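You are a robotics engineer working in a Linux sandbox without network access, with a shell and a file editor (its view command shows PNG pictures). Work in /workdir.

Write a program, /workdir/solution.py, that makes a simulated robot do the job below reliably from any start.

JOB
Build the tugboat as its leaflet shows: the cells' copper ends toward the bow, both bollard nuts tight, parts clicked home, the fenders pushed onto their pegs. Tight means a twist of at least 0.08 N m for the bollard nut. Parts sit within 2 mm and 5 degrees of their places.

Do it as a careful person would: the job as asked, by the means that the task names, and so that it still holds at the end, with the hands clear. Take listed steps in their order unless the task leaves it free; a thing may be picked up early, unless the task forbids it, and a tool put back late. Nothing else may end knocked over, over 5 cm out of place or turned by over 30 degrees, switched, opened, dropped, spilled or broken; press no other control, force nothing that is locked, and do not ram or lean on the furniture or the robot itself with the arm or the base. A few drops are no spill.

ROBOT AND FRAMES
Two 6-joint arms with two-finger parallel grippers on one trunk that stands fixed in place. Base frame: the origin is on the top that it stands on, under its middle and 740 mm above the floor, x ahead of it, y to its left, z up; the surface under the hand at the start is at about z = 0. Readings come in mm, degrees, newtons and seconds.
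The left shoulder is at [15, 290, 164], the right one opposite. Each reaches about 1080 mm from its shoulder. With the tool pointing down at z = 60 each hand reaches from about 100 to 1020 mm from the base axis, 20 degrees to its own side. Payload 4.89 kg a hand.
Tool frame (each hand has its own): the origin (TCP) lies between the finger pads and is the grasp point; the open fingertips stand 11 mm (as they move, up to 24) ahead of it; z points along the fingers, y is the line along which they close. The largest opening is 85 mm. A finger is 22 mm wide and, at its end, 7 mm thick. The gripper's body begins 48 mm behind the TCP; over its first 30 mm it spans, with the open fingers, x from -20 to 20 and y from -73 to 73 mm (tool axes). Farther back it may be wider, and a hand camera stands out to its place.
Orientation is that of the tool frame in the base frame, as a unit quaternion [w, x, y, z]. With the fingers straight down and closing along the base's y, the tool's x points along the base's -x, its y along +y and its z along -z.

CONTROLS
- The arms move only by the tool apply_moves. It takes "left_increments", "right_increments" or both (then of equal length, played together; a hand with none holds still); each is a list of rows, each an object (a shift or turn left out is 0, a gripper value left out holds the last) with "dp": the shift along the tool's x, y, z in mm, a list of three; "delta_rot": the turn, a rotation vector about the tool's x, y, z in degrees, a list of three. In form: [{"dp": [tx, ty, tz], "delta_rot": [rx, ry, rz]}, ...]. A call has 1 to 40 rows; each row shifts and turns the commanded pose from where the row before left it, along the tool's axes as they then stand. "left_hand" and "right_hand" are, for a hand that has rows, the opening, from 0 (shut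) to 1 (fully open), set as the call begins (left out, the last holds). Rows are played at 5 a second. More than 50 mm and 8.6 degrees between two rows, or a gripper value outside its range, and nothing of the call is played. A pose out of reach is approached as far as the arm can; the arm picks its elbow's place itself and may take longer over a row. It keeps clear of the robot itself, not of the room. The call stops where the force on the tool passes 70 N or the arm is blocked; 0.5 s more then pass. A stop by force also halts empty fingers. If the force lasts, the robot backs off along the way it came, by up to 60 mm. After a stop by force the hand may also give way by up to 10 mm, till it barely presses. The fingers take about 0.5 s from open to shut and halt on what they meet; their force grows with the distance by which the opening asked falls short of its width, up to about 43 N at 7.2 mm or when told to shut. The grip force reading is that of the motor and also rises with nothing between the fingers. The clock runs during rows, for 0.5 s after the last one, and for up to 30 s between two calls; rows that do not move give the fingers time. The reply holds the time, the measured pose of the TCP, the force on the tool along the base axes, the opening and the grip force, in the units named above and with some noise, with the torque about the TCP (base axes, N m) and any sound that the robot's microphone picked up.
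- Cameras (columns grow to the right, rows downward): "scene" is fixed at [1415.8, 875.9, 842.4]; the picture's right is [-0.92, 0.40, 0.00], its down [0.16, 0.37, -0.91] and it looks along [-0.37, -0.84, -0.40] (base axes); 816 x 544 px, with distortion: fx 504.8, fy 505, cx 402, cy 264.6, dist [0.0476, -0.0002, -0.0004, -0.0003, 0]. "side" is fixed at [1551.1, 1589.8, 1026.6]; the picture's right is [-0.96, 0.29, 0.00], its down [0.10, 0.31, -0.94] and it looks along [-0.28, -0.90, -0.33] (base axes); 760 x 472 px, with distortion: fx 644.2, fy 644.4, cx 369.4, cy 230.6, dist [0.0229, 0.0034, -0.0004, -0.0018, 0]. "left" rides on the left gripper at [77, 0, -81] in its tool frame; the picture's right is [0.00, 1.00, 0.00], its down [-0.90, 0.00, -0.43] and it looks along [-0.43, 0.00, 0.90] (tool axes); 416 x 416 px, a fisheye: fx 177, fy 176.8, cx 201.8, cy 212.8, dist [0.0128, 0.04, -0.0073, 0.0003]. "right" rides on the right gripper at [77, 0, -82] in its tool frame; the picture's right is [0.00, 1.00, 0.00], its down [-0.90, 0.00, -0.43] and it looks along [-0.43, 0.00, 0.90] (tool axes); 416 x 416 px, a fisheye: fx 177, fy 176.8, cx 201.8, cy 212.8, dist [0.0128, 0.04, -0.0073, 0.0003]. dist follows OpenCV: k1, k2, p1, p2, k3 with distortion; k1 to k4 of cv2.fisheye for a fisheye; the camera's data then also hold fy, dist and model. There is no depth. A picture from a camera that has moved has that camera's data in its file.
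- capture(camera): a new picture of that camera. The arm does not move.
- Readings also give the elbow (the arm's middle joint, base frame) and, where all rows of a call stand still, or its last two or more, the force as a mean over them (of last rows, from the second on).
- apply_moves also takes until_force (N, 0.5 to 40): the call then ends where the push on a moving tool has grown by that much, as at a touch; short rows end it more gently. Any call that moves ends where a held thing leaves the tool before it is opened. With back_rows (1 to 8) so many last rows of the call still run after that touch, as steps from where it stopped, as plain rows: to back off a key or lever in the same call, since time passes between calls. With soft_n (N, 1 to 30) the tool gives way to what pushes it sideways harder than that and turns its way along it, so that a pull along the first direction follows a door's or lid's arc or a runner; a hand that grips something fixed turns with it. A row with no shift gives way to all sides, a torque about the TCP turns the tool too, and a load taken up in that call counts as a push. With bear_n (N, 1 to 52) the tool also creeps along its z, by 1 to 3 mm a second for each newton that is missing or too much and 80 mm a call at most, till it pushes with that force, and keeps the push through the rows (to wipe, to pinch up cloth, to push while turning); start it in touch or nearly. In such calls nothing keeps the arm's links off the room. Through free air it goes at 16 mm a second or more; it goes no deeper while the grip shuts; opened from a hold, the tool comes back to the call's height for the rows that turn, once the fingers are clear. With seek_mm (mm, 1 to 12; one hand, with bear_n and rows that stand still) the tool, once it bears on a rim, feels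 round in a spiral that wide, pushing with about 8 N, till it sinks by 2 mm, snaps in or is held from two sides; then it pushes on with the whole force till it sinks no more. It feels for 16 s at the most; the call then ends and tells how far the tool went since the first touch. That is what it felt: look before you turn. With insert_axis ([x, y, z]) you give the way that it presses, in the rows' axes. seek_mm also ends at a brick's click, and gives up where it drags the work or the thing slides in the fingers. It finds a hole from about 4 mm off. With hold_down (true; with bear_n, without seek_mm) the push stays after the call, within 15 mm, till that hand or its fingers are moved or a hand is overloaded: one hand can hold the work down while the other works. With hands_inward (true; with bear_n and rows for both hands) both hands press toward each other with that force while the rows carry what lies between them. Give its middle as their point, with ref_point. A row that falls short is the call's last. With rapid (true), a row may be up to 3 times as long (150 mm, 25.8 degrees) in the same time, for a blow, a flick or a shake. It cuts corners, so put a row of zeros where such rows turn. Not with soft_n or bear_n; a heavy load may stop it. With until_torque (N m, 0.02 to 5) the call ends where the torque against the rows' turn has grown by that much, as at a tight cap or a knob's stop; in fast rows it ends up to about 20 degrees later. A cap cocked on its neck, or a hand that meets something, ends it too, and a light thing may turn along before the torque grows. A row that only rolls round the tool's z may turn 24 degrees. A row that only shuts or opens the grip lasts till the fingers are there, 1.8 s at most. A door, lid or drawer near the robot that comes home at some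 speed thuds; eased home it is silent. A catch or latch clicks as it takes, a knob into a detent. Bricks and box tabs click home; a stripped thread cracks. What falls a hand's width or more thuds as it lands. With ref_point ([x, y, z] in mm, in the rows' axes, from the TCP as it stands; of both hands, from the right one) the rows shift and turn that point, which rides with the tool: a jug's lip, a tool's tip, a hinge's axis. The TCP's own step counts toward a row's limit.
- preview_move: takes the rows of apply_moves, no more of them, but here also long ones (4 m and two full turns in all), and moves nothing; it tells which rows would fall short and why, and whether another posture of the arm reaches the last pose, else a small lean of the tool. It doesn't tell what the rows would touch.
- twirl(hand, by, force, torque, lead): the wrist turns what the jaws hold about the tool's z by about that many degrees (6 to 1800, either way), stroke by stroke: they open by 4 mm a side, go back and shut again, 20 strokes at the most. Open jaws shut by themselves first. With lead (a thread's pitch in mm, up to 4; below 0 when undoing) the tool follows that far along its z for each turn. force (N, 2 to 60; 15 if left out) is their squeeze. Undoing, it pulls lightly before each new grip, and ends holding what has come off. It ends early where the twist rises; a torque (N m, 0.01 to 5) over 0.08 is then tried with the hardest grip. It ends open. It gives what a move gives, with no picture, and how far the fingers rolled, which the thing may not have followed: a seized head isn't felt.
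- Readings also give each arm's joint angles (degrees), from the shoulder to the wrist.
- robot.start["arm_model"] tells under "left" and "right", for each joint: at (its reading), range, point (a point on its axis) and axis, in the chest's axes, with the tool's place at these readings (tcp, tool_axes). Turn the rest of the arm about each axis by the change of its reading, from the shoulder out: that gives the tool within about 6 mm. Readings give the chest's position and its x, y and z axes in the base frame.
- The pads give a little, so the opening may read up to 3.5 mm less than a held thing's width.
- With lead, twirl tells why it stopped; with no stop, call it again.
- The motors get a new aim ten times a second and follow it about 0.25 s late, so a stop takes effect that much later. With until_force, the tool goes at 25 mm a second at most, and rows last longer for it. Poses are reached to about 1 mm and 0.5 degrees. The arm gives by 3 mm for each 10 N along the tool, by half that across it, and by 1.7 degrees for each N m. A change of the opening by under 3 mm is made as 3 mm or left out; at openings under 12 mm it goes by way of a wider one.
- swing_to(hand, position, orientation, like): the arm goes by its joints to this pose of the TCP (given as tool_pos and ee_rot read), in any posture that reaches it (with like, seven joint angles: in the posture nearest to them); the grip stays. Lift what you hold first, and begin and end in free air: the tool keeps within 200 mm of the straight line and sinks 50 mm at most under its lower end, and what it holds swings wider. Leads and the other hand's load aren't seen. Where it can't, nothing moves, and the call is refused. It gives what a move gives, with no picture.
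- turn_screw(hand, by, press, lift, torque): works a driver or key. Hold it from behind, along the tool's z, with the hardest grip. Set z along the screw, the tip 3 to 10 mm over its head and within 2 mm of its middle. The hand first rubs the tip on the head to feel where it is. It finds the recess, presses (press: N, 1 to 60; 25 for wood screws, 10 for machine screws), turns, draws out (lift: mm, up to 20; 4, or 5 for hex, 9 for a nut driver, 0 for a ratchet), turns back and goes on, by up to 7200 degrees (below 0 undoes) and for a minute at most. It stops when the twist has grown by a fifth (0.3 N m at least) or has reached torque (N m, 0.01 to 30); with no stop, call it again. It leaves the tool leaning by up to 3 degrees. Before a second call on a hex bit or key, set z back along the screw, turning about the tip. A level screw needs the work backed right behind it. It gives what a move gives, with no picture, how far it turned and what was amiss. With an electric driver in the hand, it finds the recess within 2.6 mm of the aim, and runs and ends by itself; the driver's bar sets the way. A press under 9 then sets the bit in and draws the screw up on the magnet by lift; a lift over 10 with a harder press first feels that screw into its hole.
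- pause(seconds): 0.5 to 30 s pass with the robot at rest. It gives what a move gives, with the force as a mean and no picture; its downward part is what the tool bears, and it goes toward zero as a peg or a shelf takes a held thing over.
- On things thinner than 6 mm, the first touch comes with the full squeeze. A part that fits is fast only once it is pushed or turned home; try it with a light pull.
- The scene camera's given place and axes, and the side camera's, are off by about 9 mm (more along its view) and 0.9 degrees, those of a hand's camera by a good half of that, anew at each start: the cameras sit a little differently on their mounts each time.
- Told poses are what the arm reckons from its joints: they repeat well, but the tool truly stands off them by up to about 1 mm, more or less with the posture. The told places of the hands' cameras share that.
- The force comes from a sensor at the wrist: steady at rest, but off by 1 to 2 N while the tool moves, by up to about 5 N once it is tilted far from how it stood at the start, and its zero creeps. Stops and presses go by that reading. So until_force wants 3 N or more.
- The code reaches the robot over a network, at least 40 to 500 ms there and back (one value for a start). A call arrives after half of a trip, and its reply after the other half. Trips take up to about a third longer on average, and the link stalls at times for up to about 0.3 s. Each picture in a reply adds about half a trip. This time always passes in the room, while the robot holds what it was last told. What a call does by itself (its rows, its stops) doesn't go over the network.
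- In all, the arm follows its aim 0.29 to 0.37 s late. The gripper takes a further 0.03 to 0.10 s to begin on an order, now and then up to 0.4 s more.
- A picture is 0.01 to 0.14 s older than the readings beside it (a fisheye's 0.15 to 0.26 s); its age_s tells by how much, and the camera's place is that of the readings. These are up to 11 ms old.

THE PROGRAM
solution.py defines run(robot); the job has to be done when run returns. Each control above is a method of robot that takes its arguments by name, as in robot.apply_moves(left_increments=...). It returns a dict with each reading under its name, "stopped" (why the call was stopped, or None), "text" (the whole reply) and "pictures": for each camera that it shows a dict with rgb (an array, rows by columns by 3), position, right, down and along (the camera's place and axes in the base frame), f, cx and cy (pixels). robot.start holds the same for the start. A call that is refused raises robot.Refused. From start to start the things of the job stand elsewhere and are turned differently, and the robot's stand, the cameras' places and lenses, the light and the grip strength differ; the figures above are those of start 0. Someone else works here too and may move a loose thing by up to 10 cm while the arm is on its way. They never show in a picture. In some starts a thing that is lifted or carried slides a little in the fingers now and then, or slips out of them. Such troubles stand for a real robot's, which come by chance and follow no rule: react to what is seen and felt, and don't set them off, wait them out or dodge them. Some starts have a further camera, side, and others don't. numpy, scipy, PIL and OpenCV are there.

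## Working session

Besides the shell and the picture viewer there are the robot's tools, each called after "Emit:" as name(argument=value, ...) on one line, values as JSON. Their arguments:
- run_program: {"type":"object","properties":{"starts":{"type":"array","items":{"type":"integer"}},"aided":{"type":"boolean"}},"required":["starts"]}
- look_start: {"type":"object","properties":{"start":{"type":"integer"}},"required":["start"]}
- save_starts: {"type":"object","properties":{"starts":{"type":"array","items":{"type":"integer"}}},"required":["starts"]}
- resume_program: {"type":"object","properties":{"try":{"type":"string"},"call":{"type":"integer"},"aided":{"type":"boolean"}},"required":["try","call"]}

Start 0 reads:
clock: 0.0
left_tool_pos: [551.1, 109.3, 334.1]
left_ee_rot: [0.001, -0.001, 1.0, -0.001]
left_contact_force: [-0.1, 0.1, -0.1]
left_wrist_torque: [0.0, -0.01, 0.0]
left_grip_width: 85.3
left_grasp_force: 0.0
left_joint angles: [19.0, 9.9, 0.0, 81.1, 91.1, 90.0, 19.1]
left_elbow: [127.0, 389.9, 583.0]
right_tool_pos: [455.8, -327.2, 275.5]
right_ee_rot: [0.0, 0.0, 1.0, 0.0]
right_contact_force: [0.1, 0.0, 0.0]
right_wrist_torque: [0.0, 0.0, 0.0]
right_grip_width: 85.3
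right_grasp_force: 0.0
right_joint angles: [-6.1, -14.1, 0.0, 112.7, 98.6, 90.0, -6.0]
right_elbow: [-41.9, -401.9, 576.1]
chest position: [-0.0, -0.1, 163.9]
chest axes: [[1.0, 0.0, 0.0], [0.0, 1.0, 0.0], [0.0, 0.0, 1.0]]
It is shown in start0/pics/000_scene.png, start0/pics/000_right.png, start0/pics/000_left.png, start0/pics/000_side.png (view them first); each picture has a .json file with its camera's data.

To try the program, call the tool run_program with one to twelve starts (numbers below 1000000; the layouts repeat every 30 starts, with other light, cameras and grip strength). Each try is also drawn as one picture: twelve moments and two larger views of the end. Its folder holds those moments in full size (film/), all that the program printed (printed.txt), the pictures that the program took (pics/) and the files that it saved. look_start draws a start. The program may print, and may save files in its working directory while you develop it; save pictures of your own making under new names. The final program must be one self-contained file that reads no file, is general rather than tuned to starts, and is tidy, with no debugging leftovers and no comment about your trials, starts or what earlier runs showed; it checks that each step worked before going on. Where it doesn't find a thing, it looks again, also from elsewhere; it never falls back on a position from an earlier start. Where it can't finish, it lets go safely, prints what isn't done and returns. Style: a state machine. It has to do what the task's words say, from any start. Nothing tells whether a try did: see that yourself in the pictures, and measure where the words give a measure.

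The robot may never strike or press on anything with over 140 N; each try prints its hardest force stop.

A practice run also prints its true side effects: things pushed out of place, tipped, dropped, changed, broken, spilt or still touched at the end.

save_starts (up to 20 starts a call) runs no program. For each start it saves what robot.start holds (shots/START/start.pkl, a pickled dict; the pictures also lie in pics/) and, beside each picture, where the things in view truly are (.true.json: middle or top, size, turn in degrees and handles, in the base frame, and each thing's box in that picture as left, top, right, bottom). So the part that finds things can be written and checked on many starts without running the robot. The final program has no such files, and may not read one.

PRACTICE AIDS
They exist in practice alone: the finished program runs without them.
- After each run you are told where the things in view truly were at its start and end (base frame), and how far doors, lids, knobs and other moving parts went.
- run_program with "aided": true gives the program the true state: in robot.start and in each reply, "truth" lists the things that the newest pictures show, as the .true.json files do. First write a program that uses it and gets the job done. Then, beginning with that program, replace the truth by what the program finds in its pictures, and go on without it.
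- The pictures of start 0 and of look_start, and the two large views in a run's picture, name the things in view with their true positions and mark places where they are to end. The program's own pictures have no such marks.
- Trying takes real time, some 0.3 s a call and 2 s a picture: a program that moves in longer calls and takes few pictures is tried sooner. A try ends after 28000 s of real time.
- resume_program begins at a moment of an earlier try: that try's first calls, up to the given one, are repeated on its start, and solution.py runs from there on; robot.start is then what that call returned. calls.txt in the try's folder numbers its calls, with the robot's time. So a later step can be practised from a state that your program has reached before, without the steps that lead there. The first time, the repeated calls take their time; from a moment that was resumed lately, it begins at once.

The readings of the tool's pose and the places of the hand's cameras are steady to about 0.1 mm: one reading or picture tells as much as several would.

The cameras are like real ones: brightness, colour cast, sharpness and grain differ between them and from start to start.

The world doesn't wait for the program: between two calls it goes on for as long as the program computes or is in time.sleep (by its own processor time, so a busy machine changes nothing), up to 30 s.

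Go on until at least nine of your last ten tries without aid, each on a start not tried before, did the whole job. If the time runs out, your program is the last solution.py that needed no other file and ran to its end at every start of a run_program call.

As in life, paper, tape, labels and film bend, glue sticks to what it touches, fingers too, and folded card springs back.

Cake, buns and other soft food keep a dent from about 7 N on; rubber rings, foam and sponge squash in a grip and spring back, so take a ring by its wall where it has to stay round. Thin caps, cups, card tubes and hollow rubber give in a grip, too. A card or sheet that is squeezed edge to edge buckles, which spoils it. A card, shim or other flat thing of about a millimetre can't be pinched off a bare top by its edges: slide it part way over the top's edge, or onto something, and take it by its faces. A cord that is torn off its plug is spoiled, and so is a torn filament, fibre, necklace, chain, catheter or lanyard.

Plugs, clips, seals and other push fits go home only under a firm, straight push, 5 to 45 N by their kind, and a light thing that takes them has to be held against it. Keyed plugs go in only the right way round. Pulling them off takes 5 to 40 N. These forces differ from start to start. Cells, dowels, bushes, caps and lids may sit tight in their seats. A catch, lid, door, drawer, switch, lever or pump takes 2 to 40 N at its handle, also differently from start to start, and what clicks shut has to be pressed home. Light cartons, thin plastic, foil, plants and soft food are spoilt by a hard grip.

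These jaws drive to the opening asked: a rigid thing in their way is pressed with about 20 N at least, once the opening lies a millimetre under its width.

```bash
cd /workdir; ls -laR . | head -60; nproc; free -g; python3 -c "import cv2, scipy, numpy; print(cv2.__version__, scipy.__version__, numpy.__version__)"; python3 --version; pip list 2>/dev/null
```

```text
.:
total 16
drwxr-xr-x  4 agent agent 4096 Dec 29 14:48 .
drwxr-xr-x 22 root  root  4096 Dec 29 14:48 ..
drwxr-xr-x  2 agent agent 4096 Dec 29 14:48 pics
drwxr-xr-x  3 agent agent 4096 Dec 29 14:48 start0

./pics:
total 8
drwxr-xr-x 2 agent agent 4096 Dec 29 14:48 .
drwxr-xr-x 4 agent agent 4096 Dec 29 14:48 ..

./start0:
total 12
drwxr-xr-x 3 agent agent 4096 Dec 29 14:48 .
drwxr-xr-x 4 agent agent 4096 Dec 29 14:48 ..
drwxr-xr-x 2 agent agent 4096 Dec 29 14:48 pics

./start0/pics:
total 1732
drwxr-xr-x 2 agent agent   4096 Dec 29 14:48 .
drwxr-xr-x 3 agent agent   4096 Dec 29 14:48 ..
-rw-r--r-- 1 agent agent    268 Jan  1  1970 000_left.json
-rw-r--r-- 1 agent agent 245150 Jan  1  1970 000_left.png
-rw-r--r-- 1 agent agent    264 Jan  1  1970 000_right.json
-rw-r--r-- 1 agent agent 268820 Jan  1  1970 000_right.png
-rw-r--r-- 1 agent agent    274 Jan  1  1970 000_scene.json
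-rw-r--r-- 1 agent agent 678192 Jan  1  1970 000_scene.png
-rw-r--r-- 1 agent agent    275 Jan  1  1970 000_side.json
-rw-r--r-- 1 agent agent 552872 Jan  1  1970 000_side.png
2
               total        used        free      shared  buff/cache   available
Mem:               3           0           3           0           0           3
Swap:              0           0           0
4.12.0 1.16.1 2.3.5
Python 3.13.15
```

View /workdir/start0/pics/000_scene.png

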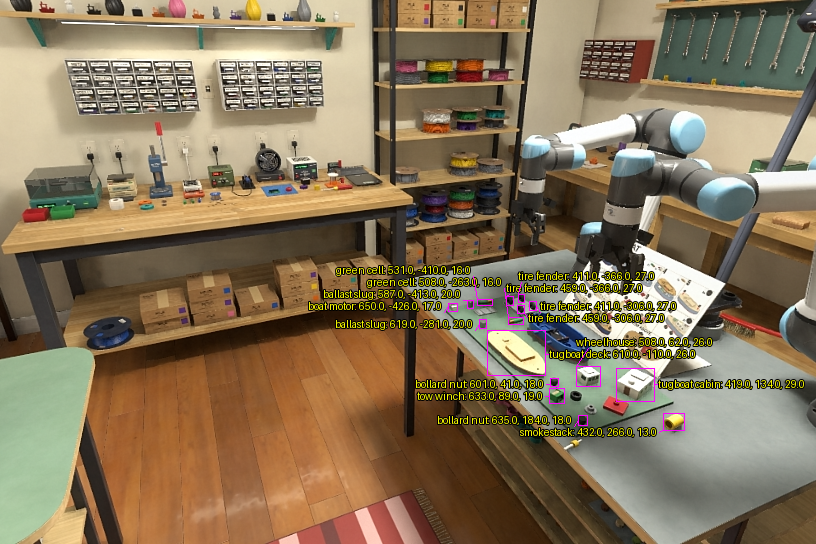

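View /workdir/start0/pics/000_right.png

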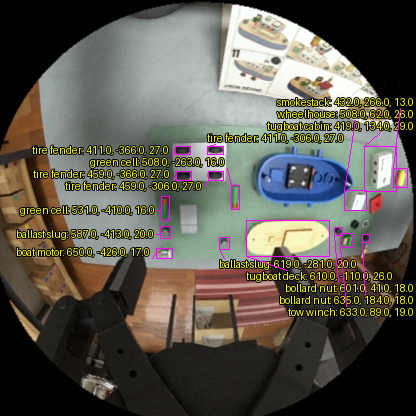

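View /workdir/start0/pics/000_left.png

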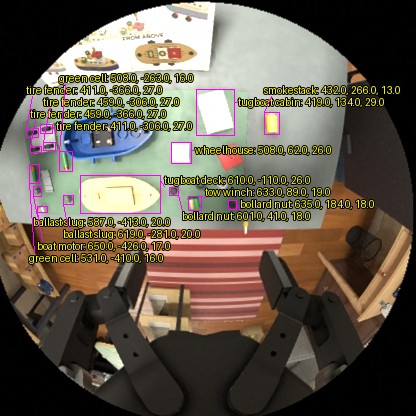

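View /workdir/start0/pics/000_side.png

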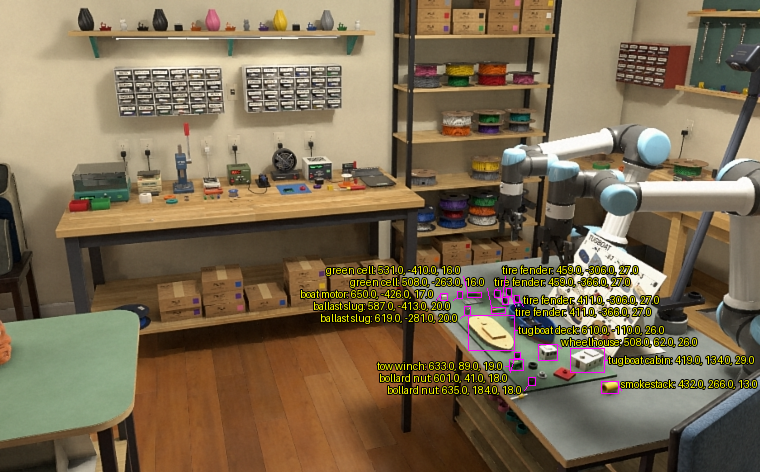

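Emit:
save_starts(starts=[0,1,2,3,4,5,6,7,8,9,10,11,12,13,14,15,16,17,18,19])

```text
shots/0: start.pkl, pics/000_scene.true.json, pics/000_right.true.json, pics/000_left.true.json, pics/000_side.true.json
shots/1: start.pkl, pics/000_scene.true.json, pics/000_right.true.json, pics/000_left.true.json, pics/000_side.true.json
shots/2: start.pkl, pics/000_scene.true.json, pics/000_right.true.json, pics/000_left.true.json, pics/000_side.true.json
shots/3: start.pkl, pics/000_scene.true.json, pics/000_right.true.json, pics/000_left.true.json, pics/000_side.true.json
shots/4: start.pkl, pics/000_scene.true.json, pics/000_right.true.json, pics/000_left.true.json, pics/000_side.true.json
shots/5: start.pkl, pics/000_scene.true.json, pics/000_right.true.json, pics/000_left.true.json, pics/000_side.true.json
shots/6: start.pkl, pics/000_scene.true.json, pics/000_right.true.json, pics/000_left.true.json, pics/000_side.true.json
shots/7: start.pkl, pics/000_scene.true.json, pics/000_right.true.json, pics/000_left.true.json, pics/000_side.true.json
shots/8: start.pkl, pics/000_scene.true.json, pics/000_right.true.json, pics/000_left.true.json, pics/000_side.true.json
shots/9: start.pkl, pics/000_scene.true.json, pics/000_right.true.json, pics/000_left.true.json, pics/000_side.true.json
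shots/10: start.pkl, pics/000_scene.true.json, pics/000_right.true.json, pics/000_left.true.json, pics/000_side.true.json
shots/11: start.pkl, pics/000_scene.true.json, pics/000_right.true.json, pics/000_left.true.json, pics/000_side.true.json
shots/12: start.pkl, pics/000_scene.true.json, pics/000_right.true.json, pics/000_left.true.json, pics/000_side.true.json
shots/13: start.pkl, pics/000_scene.true.json, pics/000_right.true.json, pics/000_left.true.json, pics/000_side.true.json
shots/14: start.pkl, pics/000_scene.true.json, pics/000_right.true.json, pics/000_left.true.json, pics/000_side.true.json
shots/15: start.pkl, pics/000_scene.true.json, pics/000_right.true.json, pics/000_left.true.json, pics/000_side.true.json
shots/16: start.pkl, pics/000_scene.true.json, pics/000_right.true.json, pics/000_left.true.json, pics/000_side.true.json
shots/17: start.pkl, pics/000_scene.true.json, pics/000_right.true.json, pics/000_left.true.json, pics/000_side.true.json
shots/18: start.pkl, pics/000_scene.true.json, pics/000_right.true.json, pics/000_left.true.json, pics/000_side.true.json
shots/19: start.pkl, pics/000_scene.true.json, pics/000_right.true.json, pics/000_left.true.json, pics/000_side.true.json
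```

```bash
cd /workdir; cat start0/pics/*.json; ls -R shots | head -40
```

```text
{"position": [473.9, 108.8, 415.4], "right": [-0.0003, 1.0, -0.0011], "down": [0.9009, 0.0007, 0.4343], "along": [0.4343, -0.0008, -0.9009], "f": 177.0, "cx": 201.8, "cy": 212.8, "fy": 176.8, "dist": [0.0128, 0.04, -0.0073, 0.0003], "model": "fisheye", "age_s": 0.188}{"position": [379.2, -327.3, 357.5], "right": [0.0016, 1.0, 0.0008], "down": [0.9022, -0.0018, 0.4314], "along": [0.4314, 0.0, -0.9022], "f": 177.0, "cx": 201.8, "cy": 212.8, "fy": 176.8, "dist": [0.0128, 0.04, -0.0073, 0.0003], "model": "fisheye", "age_s": 0.221}{"position": [1415.8, 875.9, 842.4], "right": [-0.9164, 0.4002, 0.0], "down": [0.1616, 0.37, -0.9149], "along": [-0.3661, -0.8384, -0.4038], "f": 504.8, "cx": 402.0, "cy": 264.6, "fy": 505.0, "dist": [0.0476, -0.0002, -0.0004, -0.0003, 0], "model": "radial", "age_s": 0.043}{"position": [1551.1, 1589.8, 1026.6], "right": [-0.9564, 0.292, 0.0], "down": [0.0958, 0.3139, -0.9446], "along": [-0.2758, -0.9034, -0.3282], "f": 644.2, "cx": 369.4, "cy": 230.6, "fy": 644.4, "dist": [0.0229, 0.0034, -0.0004, -0.0018, 0], "model": "radial", "age_s": 0.05}shots:
0
1
10
11
12
13
14
15
16
17
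18
19
2
3
4
5
6
7
8
9

shots/0:
pics
start.pkl

shots/0/pics:
000_left.json
000_left.png
000_left.true.json
000_right.json
000_right.png
000_right.true.json
000_scene.json
000_scene.png
000_scene.true.json
000_side.json
000_side.png
000_side.true.json
```

```bash
cd /workdir; for c in scene left right; do echo == $c; python3 -c "
import json
d=json.load(open('shots/0/pics/000_$c.true.json'))
print(type(d))
if isinstance(d,dict):
  for k,v in d.items():
    if isinstance(v,list):
      print(k)
      for x in v: print('  ',x)
    else: print(k,v)
else:
  for x in d: print(x)
"; done; python3 -c "
import pickle
d=pickle.load(open('shots/0/start.pkl','rb'))
for k,v in d.items():
  if k=='pictures':
    for c,p in v.items(): print(c,{a:(b if a!='rgb' else b.shape) for a,b in p.items()})
  else: print(k,repr(v))
"
```

```text
== scene
<class 'dict'>
time_s 0.0
things
   {'name': 'ballast slug', 'centre': [587.0, -413.0, 20.0], 'size': [20.0, 20.0, 22.0], 'yaw': -73.0, 'tilt': 0, 'foot_top_z': [9.0, 31.0], 'box': [467, 300, 473, 308]}
   {'name': 'ballast slug', 'centre': [619.0, -281.0, 20.0], 'size': [20.0, 20.0, 22.0], 'yaw': 131.0, 'tilt': 0, 'foot_top_z': [9.0, 31.0], 'box': [479, 319, 486, 328]}
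   {'name': 'tugboat deck', 'centre': [610.0, -110.0, 26.0], 'size': [240.0, 96.0, 14.0], 'yaw': 90.0, 'tilt': 0, 'foot_top_z': [19.0, 33.0], 'box': [487, 330, 545, 375]}
   {'name': 'tire fender', 'centre': [459.0, -366.0, 27.0], 'size': [28.0, 28.0, 11.0], 'yaw': 90.0, 'tilt': 90, 'foot_top_z': [12.0, 42.0], 'box': [506, 296, 513, 305]}
   {'name': 'tire fender', 'centre': [459.0, -306.0, 27.0], 'size': [28.0, 28.0, 11.0], 'yaw': 90.0, 'tilt': 90, 'foot_top_z': [12.0, 42.0], 'box': [517, 305, 524, 313]}
   {'name': 'tire fender', 'centre': [411.0, -366.0, 27.0], 'size': [28.0, 28.0, 11.0], 'yaw': 90.0, 'tilt': 90, 'foot_top_z': [12.0, 42.0], 'box': [518, 294, 524, 302]}
   {'name': 'tire fender', 'centre': [411.0, -306.0, 27.0], 'size': [28.0, 28.0, 11.0], 'yaw': 90.0, 'tilt': 90, 'foot_top_z': [12.0, 42.0], 'box': [529, 301, 536, 310]}
   {'name': 'boat motor', 'centre': [650.0, -426.0, 17.0], 'size': [36.0, 20.0, 16.0], 'yaw': 90.0, 'tilt': 0, 'foot_top_z': [9.0, 25.0], 'box': [448, 303, 457, 311]}
   {'name': 'green cell', 'centre': [508.0, -263.0, 16.0], 'size': [50.0, 14.0, 14.0], 'yaw': 1.0, 'tilt': 0, 'foot_top_z': [9.0, 23.0], 'box': [508, 317, 523, 324]}
   {'name': 'green cell', 'centre': [531.0, -410.0, 16.0], 'size': [50.0, 14.0, 14.0], 'yaw': 170.0, 'tilt': 0, 'foot_top_z': [9.0, 23.0], 'box': [477, 299, 492, 305]}
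   {'name': 'bollard nut', 'centre': [601.0, 41.0, 18.0], 'size': [19.0, 19.0, 17.0], 'yaw': 68.0, 'tilt': 0, 'foot_top_z': [9.0, 26.0], 'box': [550, 378, 558, 386]}
   {'name': 'bollard nut', 'centre': [635.0, 184.0, 18.0], 'size': [19.0, 19.0, 17.0], 'yaw': -92.0, 'tilt': 0, 'foot_top_z': [9.0, 26.0], 'box': [578, 415, 587, 425]}
   {'name': 'tugboat cabin', 'centre': [419.0, 134.0, 29.0], 'size': [84.0, 56.0, 40.0], 'yaw': -162.0, 'tilt': 0, 'foot_top_z': [9.0, 49.0], 'box': [616, 368, 654, 401]}
   {'name': 'tow winch', 'centre': [633.0, 89.0, 19.0], 'size': [20.0, 30.0, 25.0], 'yaw': -78.0, 'tilt': 94, 'foot_top_z': [8.0, 30.0], 'box': [549, 388, 564, 403]}
   {'name': 'wheelhouse', 'centre': [508.0, 62.0, 26.0], 'size': [38.0, 42.0, 34.0], 'yaw': 90.0, 'tilt': 0, 'foot_top_z': [9.0, 43.0], 'box': [576, 366, 600, 386]}
   {'name': 'smokestack', 'centre': [432.0, 266.0, 13.0], 'size': [26.0, 26.0, 44.0], 'yaw': -83.0, 'tilt': 90, 'foot_top_z': [-5.0, 31.0], 'box': [663, 413, 684, 430]}
== left
<class 'dict'>
time_s 0.0
things
   {'name': 'ballast slug', 'centre': [587.0, -413.0, 20.0], 'size': [20.0, 20.0, 22.0], 'yaw': -73.0, 'tilt': 0, 'foot_top_z': [9.0, 31.0], 'box': [33, 186, 41, 196]}
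   {'name': 'ballast slug', 'centre': [619.0, -281.0, 20.0], 'size': [20.0, 20.0, 22.0], 'yaw': 131.0, 'tilt': 0, 'foot_top_z': [9.0, 31.0], 'box': [63, 195, 73, 204]}
   {'name': 'tugboat deck', 'centre': [610.0, -110.0, 26.0], 'size': [240.0, 96.0, 14.0], 'yaw': 90.0, 'tilt': 0, 'foot_top_z': [19.0, 33.0], 'box': [80, 175, 160, 213]}
   {'name': 'tire fender', 'centre': [459.0, -366.0, 27.0], 'size': [28.0, 28.0, 11.0], 'yaw': 90.0, 'tilt': 90, 'foot_top_z': [12.0, 42.0], 'box': [30, 146, 41, 152]}
   {'name': 'tire fender', 'centre': [459.0, -306.0, 27.0], 'size': [28.0, 28.0, 11.0], 'yaw': 90.0, 'tilt': 90, 'foot_top_z': [12.0, 42.0], 'box': [43, 142, 55, 150]}
   {'name': 'tire fender', 'centre': [411.0, -366.0, 27.0], 'size': [28.0, 28.0, 11.0], 'yaw': 90.0, 'tilt': 90, 'foot_top_z': [12.0, 42.0], 'box': [26, 128, 38, 137]}
   {'name': 'tire fender', 'centre': [411.0, -306.0, 27.0], 'size': [28.0, 28.0, 11.0], 'yaw': 90.0, 'tilt': 90, 'foot_top_z': [12.0, 42.0], 'box': [40, 124, 52, 133]}
   {'name': 'boat motor', 'centre': [650.0, -426.0, 17.0], 'size': [36.0, 20.0, 16.0], 'yaw': 90.0, 'tilt': 0, 'foot_top_z': [9.0, 25.0], 'box': [37, 206, 47, 212]}
   {'name': 'green cell', 'centre': [508.0, -263.0, 16.0], 'size': [50.0, 14.0, 14.0], 'yaw': 1.0, 'tilt': 0, 'foot_top_z': [9.0, 23.0], 'box': [59, 151, 72, 171]}
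   {'name': 'green cell', 'centre': [531.0, -410.0, 16.0], 'size': [50.0, 14.0, 14.0], 'yaw': 170.0, 'tilt': 0, 'foot_top_z': [9.0, 23.0], 'box': [29, 164, 39, 183]}
   {'name': 'bollard nut', 'centre': [601.0, 41.0, 18.0], 'size': [19.0, 19.0, 17.0], 'yaw': 68.0, 'tilt': 0, 'foot_top_z': [9.0, 26.0], 'box': [169, 187, 178, 195]}
   {'name': 'bollard nut', 'centre': [635.0, 184.0, 18.0], 'size': [19.0, 19.0, 17.0], 'yaw': -92.0, 'tilt': 0, 'foot_top_z': [9.0, 26.0], 'box': [228, 200, 236, 209]}
   {'name': 'tugboat cabin', 'centre': [419.0, 134.0, 29.0], 'size': [84.0, 56.0, 40.0], 'yaw': -162.0, 'tilt': 0, 'foot_top_z': [9.0, 49.0], 'box': [196, 89, 234, 135]}
   {'name': 'tow winch', 'centre': [633.0, 89.0, 19.0], 'size': [20.0, 30.0, 25.0], 'yaw': -78.0, 'tilt': 94, 'foot_top_z': [8.0, 30.0], 'box': [188, 196, 201, 210]}
   {'name': 'wheelhouse', 'centre': [508.0, 62.0, 26.0], 'size': [38.0, 42.0, 34.0], 'yaw': 90.0, 'tilt': 0, 'foot_top_z': [9.0, 43.0], 'box': [171, 142, 191, 163]}
   {'name': 'smokestack', 'centre': [432.0, 266.0, 13.0], 'size': [26.0, 26.0, 44.0], 'yaw': -83.0, 'tilt': 90, 'foot_top_z': [-5.0, 31.0], 'box': [264, 112, 279, 134]}
== right
<class 'dict'>
time_s 0.0
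things
   {'name': 'ballast slug', 'centre': [587.0, -413.0, 20.0], 'size': [20.0, 20.0, 22.0], 'yaw': -73.0, 'tilt': 0, 'foot_top_z': [9.0, 31.0], 'box': [160, 226, 170, 238]}
   {'name': 'ballast slug', 'centre': [619.0, -281.0, 20.0], 'size': [20.0, 20.0, 22.0], 'yaw': 131.0, 'tilt': 0, 'foot_top_z': [9.0, 31.0], 'box': [219, 237, 229, 249]}
   {'name': 'tugboat deck', 'centre': [610.0, -110.0, 26.0], 'size': [240.0, 96.0, 14.0], 'yaw': 90.0, 'tilt': 0, 'foot_top_z': [19.0, 33.0], 'box': [246, 220, 329, 256]}
   {'name': 'tire fender', 'centre': [459.0, -366.0, 27.0], 'size': [28.0, 28.0, 11.0], 'yaw': 90.0, 'tilt': 90, 'foot_top_z': [12.0, 42.0], 'box': [176, 171, 191, 180]}
   {'name': 'tire fender', 'centre': [459.0, -306.0, 27.0], 'size': [28.0, 28.0, 11.0], 'yaw': 90.0, 'tilt': 90, 'foot_top_z': [12.0, 42.0], 'box': [208, 171, 223, 180]}
   {'name': 'tire fender', 'centre': [411.0, -366.0, 27.0], 'size': [28.0, 28.0, 11.0], 'yaw': 90.0, 'tilt': 90, 'foot_top_z': [12.0, 42.0], 'box': [175, 146, 190, 154]}
   {'name': 'tire fender', 'centre': [411.0, -306.0, 27.0], 'size': [28.0, 28.0, 11.0], 'yaw': 90.0, 'tilt': 90, 'foot_top_z': [12.0, 42.0], 'box': [207, 146, 223, 154]}
   {'name': 'boat motor', 'centre': [650.0, -426.0, 17.0], 'size': [36.0, 20.0, 16.0], 'yaw': 90.0, 'tilt': 0, 'foot_top_z': [9.0, 25.0], 'box': [156, 248, 172, 258]}
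   {'name': 'green cell', 'centre': [508.0, -263.0, 16.0], 'size': [50.0, 14.0, 14.0], 'yaw': 1.0, 'tilt': 0, 'foot_top_z': [9.0, 23.0], 'box': [231, 185, 239, 209]}
   {'name': 'green cell', 'centre': [531.0, -410.0, 16.0], 'size': [50.0, 14.0, 14.0], 'yaw': 170.0, 'tilt': 0, 'foot_top_z': [9.0, 23.0], 'box': [161, 196, 169, 220]}
   {'name': 'bollard nut', 'centre': [601.0, 41.0, 18.0], 'size': [19.0, 19.0, 17.0], 'yaw': 68.0, 'tilt': 0, 'foot_top_z': [9.0, 26.0], 'box': [334, 227, 342, 235]}
   {'name': 'bollard nut', 'centre': [635.0, 184.0, 18.0], 'size': [19.0, 19.0, 17.0], 'yaw': -92.0, 'tilt': 0, 'foot_top_z': [9.0, 26.0], 'box': [362, 234, 369, 242]}
   {'name': 'tugboat cabin', 'centre': [419.0, 134.0, 29.0], 'size': [84.0, 56.0, 40.0], 'yaw': -162.0, 'tilt': 0, 'foot_top_z': [9.0, 49.0], 'box': [364, 146, 396, 191]}
   {'name': 'tow winch', 'centre': [633.0, 89.0, 19.0], 'size': [20.0, 30.0, 25.0], 'yaw': -78.0, 'tilt': 94, 'foot_top_z': [8.0, 30.0], 'box': [340, 233, 352, 247]}
   {'name': 'wheelhouse', 'centre': [508.0, 62.0, 26.0], 'size': [38.0, 42.0, 34.0], 'yaw': 90.0, 'tilt': 0, 'foot_top_z': [9.0, 43.0], 'box': [344, 190, 366, 210]}
   {'name': 'smokestack', 'centre': [432.0, 266.0, 13.0], 'size': [26.0, 26.0, 44.0], 'yaw': -83.0, 'tilt': 90, 'foot_top_z': [-5.0, 31.0], 'box': [393, 168, 407, 187]}
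stopped None
text 'clock: 0.0\nleft_tool_pos: [551.1, 109.3, 334.1]\nleft_ee_rot: [0.001, -0.001, 1.0, -0.001]\nleft_contact_force: [-0.1, 0.1, -0.1]\nleft_wrist_torque: [0.0, -0.01, 0.0]\nleft_grip_width: 85.3\nleft_grasp_force: 0.0\nleft_joint angles: [19.0, 9.9, 0.0, 81.1, 91.1, 90.0, 19.1]\nleft_elbow: [127.0, 389.9, 583.0]\nright_tool_pos: [455.8, -327.2, 275.5]\nright_ee_rot: [0.0, 0.0, 1.0, 0.0]\nright_contact_force: [0.1, 0.0, 0.0]\nright_wrist_torque: [0.0, 0.0, 0.0]\nright_grip_width: 85.3\nright_grasp_force: 0.0\nright_joint angles: [-6.1, -14.1, 0.0, 112.7, 98.6, 90.0, -6.0]\nright_elbow: [-41.9, -401.9, 576.1]\nchest position: [-0.0, -0.1, 163.9]\nchest axes: [[1.0, 0.0, 0.0], [0.0, 1.0, 0.0], [0.0, 0.0, 1.0]]'
clock 0.0
left_tool_pos [551.1, 109.3, 334.1]
left_ee_rot [0.001, -0.001, 1.0, -0.001]
left_contact_force [-0.1, 0.1, -0.1]
left_wrist_torque [0.0, -0.01, 0.0]
left_grip_width 85.3
left_grasp_force 0.0
left_joint angles [19.0, 9.9, 0.0, 81.1, 91.1, 90.0, 19.1]
left_elbow [127.0, 389.9, 583.0]
right_tool_pos [455.8, -327.2, 275.5]
right_ee_rot [0.0, 0.0, 1.0, 0.0]
right_contact_force [0.1, 0.0, 0.0]
right_wrist_torque [0.0, 0.0, 0.0]
right_grip_width 85.3
right_grasp_force 0.0
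right_joint angles [-6.1, -14.1, 0.0, 112.7, 98.6, 90.0, -6.0]
right_elbow [-41.9, -401.9, 576.1]
chest position [-0.0, -0.1, 163.9]
chest axes [[1.0, 0.0, 0.0], [0.0, 1.0, 0.0], [0.0, 0.0, 1.0]]
scene {'position': array([1415.8,  875.9,  842.4]), 'right': array([-0.9164,  0.4002,  0.    ]), 'down': array([ 0.1616,  0.37  , -0.9149]), 'along': array([-0.3661, -0.8384, -0.4038]), 'f': 504.8, 'cx': 402.0, 'cy': 264.6, 'fy': 505.0, 'dist': array([ 0.0476, -0.0002, -0.0004, -0.0003,  0.    ]), 'model': 'radial', 'age_s': 0.043, 'rgb': (544, 816, 3)}
right {'position': array([ 379.2, -327.3,  357.5]), 'right': array([1.6e-03, 1.0e+00, 8.0e-04]), 'down': array([ 0.9022, -0.0018,  0.4314]), 'along': array([ 0.4314,  0.    , -0.9022]), 'f': 177.0, 'cx': 201.8, 'cy': 212.8, 'fy': 176.8, 'dist': array([ 0.0128,  0.04  , -0.0073,  0.0003]), 'model': 'fisheye', 'age_s': 0.221, 'rgb': (416, 416, 3)}
left {'position': array([473.9, 108.8, 415.4]), 'right': array([-3.0e-04,  1.0e+00, -1.1e-03]), 'down': array([9.009e-01, 7.000e-04, 4.343e-01]), 'along': array([ 4.343e-01, -8.000e-04, -9.009e-01]), 'f': 177.0, 'cx': 201.8, 'cy': 212.8, 'fy': 176.8, 'dist': array([ 0.0128,  0.04  , -0.0073,  0.0003]), 'model': 'fisheye', 'age_s': 0.188, 'rgb': (416, 416, 3)}
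side {'position': array([1551.1, 1589.8, 1026.6]), 'right': array([-0.9564,  0.292 ,  0.    ]), 'down': array([ 0.0958,  0.3139, -0.9446]), 'along': array([-0.2758, -0.9034, -0.3282]), 'f': 644.2, 'cx': 369.4, 'cy': 230.6, 'fy': 644.4, 'dist': array([ 0.0229,  0.0034, -0.0004, -0.0018,  0.    ]), 'model': 'radial', 'age_s': 0.05, 'rgb': (472, 760, 3)}
arm_model {'left': {'at': [18.98, 9.87, 0.01, 81.12, 91.14, 89.97, 19.06], 'range': [[-170.0, 170.0], [-95.0, 112.0], [0.0, 0.0], [2.0, 164.0], [-66.0, 273.0], [-170.0, 170.0], [-175.0, 175.0]], 'point': [[60.0, 420.0, 0.0], [15.1, 289.5, 0.0], [15.1, 289.5, 0.0], [126.6, 389.7, 418.7], [497.3, 262.2, 411.9], [456.0, 142.1, 411.9], [550.7, 109.5, 312.2]], 'axis': [[0.0, 0.0, -1.0], [0.3252, 0.9456, 0.0], [0.0, 0.0, 0.0], [0.3252, 0.9456, 0.0], [-0.3252, -0.9456, 0.0], [0.9456, -0.3252, 0.0025], [-0.0022, 0.0014, 1.0]], 'slides': [False, False, False, False, False, False, False], 'tcp': [551.0, 109.3, 170.2], 'tool_axes': [[-1.0, -0.0014, -0.0022], [-0.0014, 1.0, -0.0014], [0.0022, -0.0014, -1.0]]}, 'right': {'at': [-6.07, -14.1, 0.0, 112.71, 98.57, 89.97, -6.05], 'range': [[-170.0, 170.0], [-95.0, 112.0], [0.0, 0.0], [2.0, 164.0], [-66.0, 273.0], [-170.0, 170.0], [-175.0, 175.0]], 'point': [[60.0, -420.0, 0.0], [74.6, -282.8, 0.0], [74.6, -282.8, 0.0], [-42.2, -402.1, 412.2], [343.2, -443.1, 353.6], [356.6, -316.8, 353.6], [456.0, -327.3, 253.5]], 'axis': [[0.0, 0.0, 1.0], [0.1057, 0.9944, 0.0], [0.0, 0.0, 0.0], [0.1057, 0.9944, 0.0], [-0.1057, -0.9944, 0.0], [-0.9944, 0.1057, 0.0007], [-0.0006, 0.0005, -1.0]], 'slides': [False, False, False, False, False, False, False], 'tcp': [455.9, -327.2, 111.5], 'tool_axes': [[-1.0, 0.0003, 0.0006], [0.0003, 1.0, 0.0005], [-0.0006, 0.0005, -1.0]]}}
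```

Emit:
save_starts(starts=[20,21,22,23,24,25,26,27,28,29])

```text
shots/20: start.pkl, pics/000_scene.true.json, pics/000_right.true.json, pics/000_left.true.json, pics/000_side.true.json
shots/21: start.pkl, pics/000_scene.true.json, pics/000_right.true.json, pics/000_left.true.json, pics/000_side.true.json
shots/22: start.pkl, pics/000_scene.true.json, pics/000_right.true.json, pics/000_left.true.json, pics/000_side.true.json
shots/23: start.pkl, pics/000_scene.true.json, pics/000_right.true.json, pics/000_left.true.json, pics/000_side.true.json
shots/24: start.pkl, pics/000_scene.true.json, pics/000_right.true.json, pics/000_left.true.json, pics/000_side.true.json
shots/25: start.pkl, pics/000_scene.true.json, pics/000_right.true.json, pics/000_left.true.json, pics/000_side.true.json
shots/26: start.pkl, pics/000_scene.true.json, pics/000_right.true.json, pics/000_left.true.json, pics/000_side.true.json
shots/27: start.pkl, pics/000_scene.true.json, pics/000_right.true.json, pics/000_left.true.json, pics/000_side.true.json
shots/28: start.pkl, pics/000_scene.true.json, pics/000_right.true.json, pics/000_left.true.json, pics/000_side.true.json
shots/29: start.pkl, pics/000_scene.true.json, pics/000_right.true.json, pics/000_left.true.json, pics/000_side.true.json
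```

```bash
cd /workdir; mkdir -p tmp; cat > tmp/ov.py <<'E'
import pickle, json, numpy as np, cv2
from PIL import Image
for s in range(30):
    d=pickle.load(open(f'shots/{s}/start.pkl','rb'))
    print(s, d['left_tool_pos'], d['right_tool_pos'], d['left_ee_rot'], d['right_ee_rot'], d['chest position'], list(d['pictures']), [ (c,p['rgb'].shape[:2],p['f'],p['model']) for c,p in d['pictures'].items()])
d=pickle.load(open(f'shots/0/start.pkl','rb'))
for c in ['left','right']:
    Image.fromarray(d['pictures'][c]['rgb']).resize((1248,1248),Image.LANCZOS).save(f'tmp/s0_{c}.png')
Image.fromarray(d['pictures']['scene']['rgb']).crop((430,220,750,470)).resize((1280,1000),Image.LANCZOS).save(f'tmp/s0_scene.png')
E
python3 tmp/ov.py
```

```text
0 [551.1, 109.3, 334.1] [455.8, -327.2, 275.5] [0.001, -0.001, 1.0, -0.001] [0.0, 0.0, 1.0, 0.0] [-0.0, -0.1, 163.9] ['scene', 'right', 'left', 'side'] [('scene', (544, 816), 504.8, 'radial'), ('right', (416, 416), 177.0, 'fisheye'), ('left', (416, 416), 177.0, 'fisheye'), ('side', (472, 760), 644.2, 'radial')]
1 [552.0, 100.4, 314.3] [445.0, -341.5, 275.9] [-0.001, -0.001, 1.0, 0.0] [0.0, 0.0, 1.0, 0.0] [-0.0, -0.2, 163.9] ['scene', 'right', 'left', 'side'] [('scene', (544, 816), 432.6, 'radial'), ('right', (416, 416), 177.0, 'fisheye'), ('left', (416, 416), 177.0, 'fisheye'), ('side', (472, 760), 627.7, 'radial')]
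2 [558.1, 58.0, 351.0] [341.0, -330.2, 322.0] [0.0, 0.0, 1.0, 0.0] [0.0, 0.001, 1.0, 0.0] [0.1, -0.0, 163.9] ['scene', 'right', 'left', 'side'] [('scene', (544, 816), 475.4, 'radial'), ('right', (416, 416), 177.0, 'fisheye'), ('left', (416, 416), 177.0, 'fisheye'), ('side', (472, 760), 582.8, 'radial')]
3 [555.0, 83.0, 322.5] [519.4, -319.2, 358.3] [0.0, 0.0, 1.0, 0.0] [0.001, 0.001, 1.0, 0.0] [0.0, -0.1, 164.0] ['scene', 'right', 'left', 'side'] [('scene', (544, 816), 551.7, 'radial'), ('right', (416, 416), 177.0, 'fisheye'), ('left', (416, 416), 177.0, 'fisheye'), ('side', (472, 760), 423.0, 'radial')]
4 [560.8, 19.1, 308.3] [277.2, -272.0, 319.1] [0.0, 0.0, 1.0, 0.0] [0.0, 0.0, 1.0, 0.0] [-0.2, 0.1, 164.1] ['scene', 'right', 'left', 'side'] [('scene', (544, 816), 591.3, 'radial'), ('right', (416, 416), 177.0, 'fisheye'), ('left', (416, 416), 177.0, 'fisheye'), ('side', (472, 760), 644.2, 'radial')]
5 [533.8, 172.5, 362.0] [503.0, -248.7, 288.8] [0.0, 0.001, 1.0, 0.0] [0.001, 0.0, 1.0, 0.0] [-0.1, 0.2, 164.0] ['scene', 'right', 'left', 'side'] [('scene', (544, 816), 459.3, 'radial'), ('right', (416, 416), 177.0, 'fisheye'), ('left', (416, 416), 177.0, 'fisheye'), ('side', (472, 760), 427.3, 'radial')]
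6 [467.3, 83.6, 354.7] [509.5, -326.5, 272.3] [0.0, 0.0, 1.0, 0.0] [0.0, -0.001, 1.0, 0.0] [-0.2, 0.2, 164.0] ['scene', 'right', 'left', 'side'] [('scene', (544, 816), 686.2, 'radial'), ('right', (416, 416), 177.0, 'fisheye'), ('left', (416, 416), 177.0, 'fisheye'), ('side', (472, 760), 634.6, 'radial')]
7 [489.1, 275.5, 344.3] [524.5, -200.0, 342.8] [0.0, 0.0, 1.0, 0.0] [0.001, 0.0, 1.0, 0.0] [0.2, 0.0, 164.0] ['scene', 'right', 'left', 'side'] [('scene', (544, 816), 738.6, 'radial'), ('right', (416, 416), 177.0, 'fisheye'), ('left', (416, 416), 177.0, 'fisheye'), ('side', (472, 760), 437.2, 'radial')]
8 [388.2, 1.9, 355.1] [431.2, -358.6, 270.5] [0.0, 0.0, 1.0, 0.0] [0.0, 0.0, 1.0, 0.0] [-0.1, 0.2, 164.1] ['scene', 'right', 'left', 'side'] [('scene', (544, 816), 424.2, 'radial'), ('right', (416, 416), 177.0, 'fisheye'), ('left', (416, 416), 177.0, 'fisheye'), ('side', (472, 760), 535.5, 'radial')]
9 [560.9, 23.4, 269.4] [398.7, -395.2, 300.6] [0.0, 0.0, 1.0, 0.0] [0.0, 0.0, 1.0, 0.001] [-0.0, -0.1, 164.1] ['scene', 'right', 'left', 'side'] [('scene', (544, 816), 492.2, 'radial'), ('right', (416, 416), 177.0, 'fisheye'), ('left', (416, 416), 177.0, 'fisheye'), ('side', (472, 760), 560.8, 'radial')]
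10 [536.2, 164.8, 270.1] [489.2, -274.5, 323.9] [-0.001, 0.0, 1.0, 0.0] [0.001, 0.0, 1.0, 0.001] [-0.0, 0.1, 164.3] ['scene', 'right', 'left', 'side'] [('scene', (544, 816), 555.5, 'radial'), ('right', (416, 416), 177.0, 'fisheye'), ('left', (416, 416), 177.0, 'fisheye'), ('side', (472, 760), 473.7, 'radial')]
11 [560.0, 28.3, 355.1] [329.0, -342.1, 349.9] [0.0, 0.001, 1.0, 0.0] [-0.001, 0.001, 1.0, 0.0] [-0.1, -0.0, 164.1] ['scene', 'right', 'left', 'side'] [('scene', (544, 816), 619.4, 'radial'), ('right', (416, 416), 177.0, 'fisheye'), ('left', (416, 416), 177.0, 'fisheye'), ('side', (472, 760), 493.3, 'radial')]
12 [554.0, 89.4, 317.0] [622.4, -512.6, 267.2] [0.0, 0.0, 1.0, 0.0] [0.0, 0.001, 1.0, 0.0] [0.1, 0.1, 163.8] ['scene', 'right', 'left', 'side'] [('scene', (544, 816), 504.4, 'radial'), ('right', (416, 416), 177.0, 'fisheye'), ('left', (416, 416), 177.0, 'fisheye'), ('side', (472, 760), 604.1, 'radial')]
13 [512.6, 228.1, 346.2] [509.0, -235.9, 318.1] [0.0, 0.001, 1.0, 0.0] [0.001, 0.0, 1.0, 0.0] [0.0, 0.2, 163.9] ['scene', 'right', 'left', 'side'] [('scene', (544, 816), 603.1, 'radial'), ('right', (416, 416), 177.0, 'fisheye'), ('left', (416, 416), 177.0, 'fisheye'), ('side', (472, 760), 644.2, 'radial')]
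14 [532.8, 175.3, 287.0] [558.0, -225.3, 312.6] [0.0, 0.0, 1.0, 0.0] [0.0, 0.0, 1.0, 0.0] [0.0, -0.0, 164.1] ['scene', 'right', 'left', 'side'] [('scene', (544, 816), 579.1, 'radial'), ('right', (416, 416), 177.0, 'fisheye'), ('left', (416, 416), 177.0, 'fisheye'), ('side', (472, 760), 644.2, 'radial')]
15 [643.3, 100.0, 276.5] [312.9, -229.3, 233.5] [0.0, 0.0, 1.0, 0.0] [0.0, -0.001, 1.0, 0.0] [-0.1, 0.0, 163.9] ['scene', 'right', 'left', 'side'] [('scene', (544, 816), 600.7, 'radial'), ('right', (416, 416), 177.0, 'fisheye'), ('left', (416, 416), 177.0, 'fisheye'), ('side', (472, 760), 453.5, 'radial')]
16 [552.2, 103.3, 326.7] [512.0, -348.4, 316.8] [0.0, -0.002, 1.0, 0.0] [0.0, 0.0, 1.0, 0.0] [-0.1, 0.0, 164.2] ['scene', 'right', 'left', 'side'] [('scene', (544, 816), 414.5, 'radial'), ('right', (416, 416), 177.0, 'fisheye'), ('left', (416, 416), 177.0, 'fisheye'), ('side', (472, 760), 377.4, 'radial')]
17 [535.3, 167.8, 331.9] [648.0, -261.9, 302.3] [-0.001, 0.0, 1.0, 0.0] [0.0, 0.0, 1.0, 0.0] [0.1, -0.1, 163.9] ['scene', 'right', 'left', 'side'] [('scene', (544, 816), 567.5, 'radial'), ('right', (416, 416), 177.0, 'fisheye'), ('left', (416, 416), 177.0, 'fisheye'), ('side', (472, 760), 570.5, 'radial')]
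18 [474.2, 9.9, 264.1] [447.8, -338.7, 342.8] [0.0, 0.0, 1.0, 0.0] [0.001, -0.001, 1.0, 0.001] [0.0, 0.1, 163.8] ['scene', 'right', 'left', 'side'] [('scene', (544, 816), 693.1, 'radial'), ('right', (416, 416), 177.0, 'fisheye'), ('left', (416, 416), 177.0, 'fisheye'), ('side', (472, 760), 502.5, 'radial')]
19 [639.0, 102.4, 253.4] [541.7, -364.7, 296.6] [0.0, 0.0, 1.0, 0.0] [0.0, 0.0, 1.0, 0.0] [0.0, 0.1, 163.9] ['scene', 'right', 'left', 'side'] [('scene', (544, 816), 585.4, 'radial'), ('right', (416, 416), 177.0, 'fisheye'), ('left', (416, 416), 177.0, 'fisheye'), ('side', (472, 760), 622.9, 'radial')]
20 [551.3, 103.5, 311.4] [583.3, -289.8, 282.6] [-0.001, 0.0, 1.0, -0.001] [0.0, 0.0, 1.0, 0.0] [0.1, 0.0, 163.9] ['scene', 'right', 'left', 'side'] [('scene', (544, 816), 599.7, 'radial'), ('right', (416, 416), 177.0, 'fisheye'), ('left', (416, 416), 177.0, 'fisheye'), ('side', (472, 760), 531.7, 'radial')]
21 [554.5, 84.6, 301.9] [668.3, -430.0, 267.7] [0.0, 0.0, 1.0, 0.0] [0.0, 0.0, 1.0, 0.0] [-0.1, -0.2, 164.0] ['scene', 'right', 'left', 'side'] [('scene', (544, 816), 648.3, 'radial'), ('right', (416, 416), 177.0, 'fisheye'), ('left', (416, 416), 177.0, 'fisheye'), ('side', (472, 760), 633.0, 'radial')]
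22 [560.8, 25.5, 303.8] [400.9, -392.3, 346.5] [0.0, 0.0, 1.0, 0.0] [0.0, 0.0, 1.0, 0.0] [-0.1, -0.0, 164.1] ['scene', 'right', 'left', 'side'] [('scene', (544, 816), 476.4, 'radial'), ('right', (416, 416), 177.0, 'fisheye'), ('left', (416, 416), 177.0, 'fisheye'), ('side', (472, 760), 644.2, 'radial')]
23 [541.7, 145.9, 314.5] [588.5, -312.2, 262.1] [0.0, 0.0, 1.0, 0.0] [0.0, 0.0, 1.0, 0.0] [0.0, -0.1, 164.1] ['scene', 'right', 'left', 'side'] [('scene', (544, 816), 519.1, 'radial'), ('right', (416, 416), 177.0, 'fisheye'), ('left', (416, 416), 177.0, 'fisheye'), ('side', (472, 760), 506.2, 'radial')]
24 [517.7, 216.3, 329.7] [539.3, -263.9, 312.5] [0.0, 0.0, 1.0, 0.0] [0.0, 0.0, 1.0, 0.0] [0.0, -0.1, 164.0] ['scene', 'right', 'left', 'side'] [('scene', (544, 816), 418.2, 'radial'), ('right', (416, 416), 177.0, 'fisheye'), ('left', (416, 416), 177.0, 'fisheye'), ('side', (472, 760), 417.6, 'radial')]
25 [557.9, 56.0, 317.1] [441.2, -347.4, 333.0] [-0.001, 0.0, 1.0, 0.0] [0.002, 0.001, 1.0, 0.001] [-0.1, 0.0, 164.0] ['scene', 'right', 'left', 'side'] [('scene', (544, 816), 637.5, 'radial'), ('right', (416, 416), 177.0, 'fisheye'), ('left', (416, 416), 177.0, 'fisheye'), ('side', (472, 760), 491.3, 'radial')]
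26 [536.5, 164.1, 298.1] [583.8, -473.2, 304.1] [0.0, 0.0, 1.0, 0.0] [0.001, 0.0, 1.0, 0.0] [-0.0, 0.0, 163.8] ['scene', 'right', 'left', 'side'] [('scene', (544, 816), 467.9, 'radial'), ('right', (416, 416), 177.0, 'fisheye'), ('left', (416, 416), 177.0, 'fisheye'), ('side', (472, 760), 622.7, 'radial')]
27 [555.8, 76.4, 305.3] [405.9, -246.5, 310.4] [0.0, 0.0, 1.0, -0.001] [0.0, 0.0, 1.0, 0.0] [0.1, 0.1, 163.9] ['scene', 'right', 'left', 'side'] [('scene', (544, 816), 713.1, 'radial'), ('right', (416, 416), 177.0, 'fisheye'), ('left', (416, 416), 177.0, 'fisheye'), ('side', (472, 760), 644.2, 'radial')]
28 [543.8, 137.9, 257.1] [386.3, -276.0, 351.9] [0.0, 0.0, 1.0, 0.0] [-0.001, 0.0, 1.0, 0.0] [-0.1, 0.1, 163.9] ['scene', 'right', 'left', 'side'] [('scene', (544, 816), 436.5, 'radial'), ('right', (416, 416), 177.0, 'fisheye'), ('left', (416, 416), 177.0, 'fisheye'), ('side', (472, 760), 474.8, 'radial')]
29 [549.4, 112.7, 275.6] [490.5, -377.1, 318.5] [0.0, 0.0, 1.0, 0.0] [0.001, 0.0, 1.0, -0.001] [-0.1, -0.1, 164.1] ['scene', 'right', 'left', 'side'] [('scene', (544, 816), 515.1, 'radial'), ('right', (416, 416), 177.0, 'fisheye'), ('left', (416, 416), 177.0, 'fisheye'), ('side', (472, 760), 618.2, 'radial')]
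```

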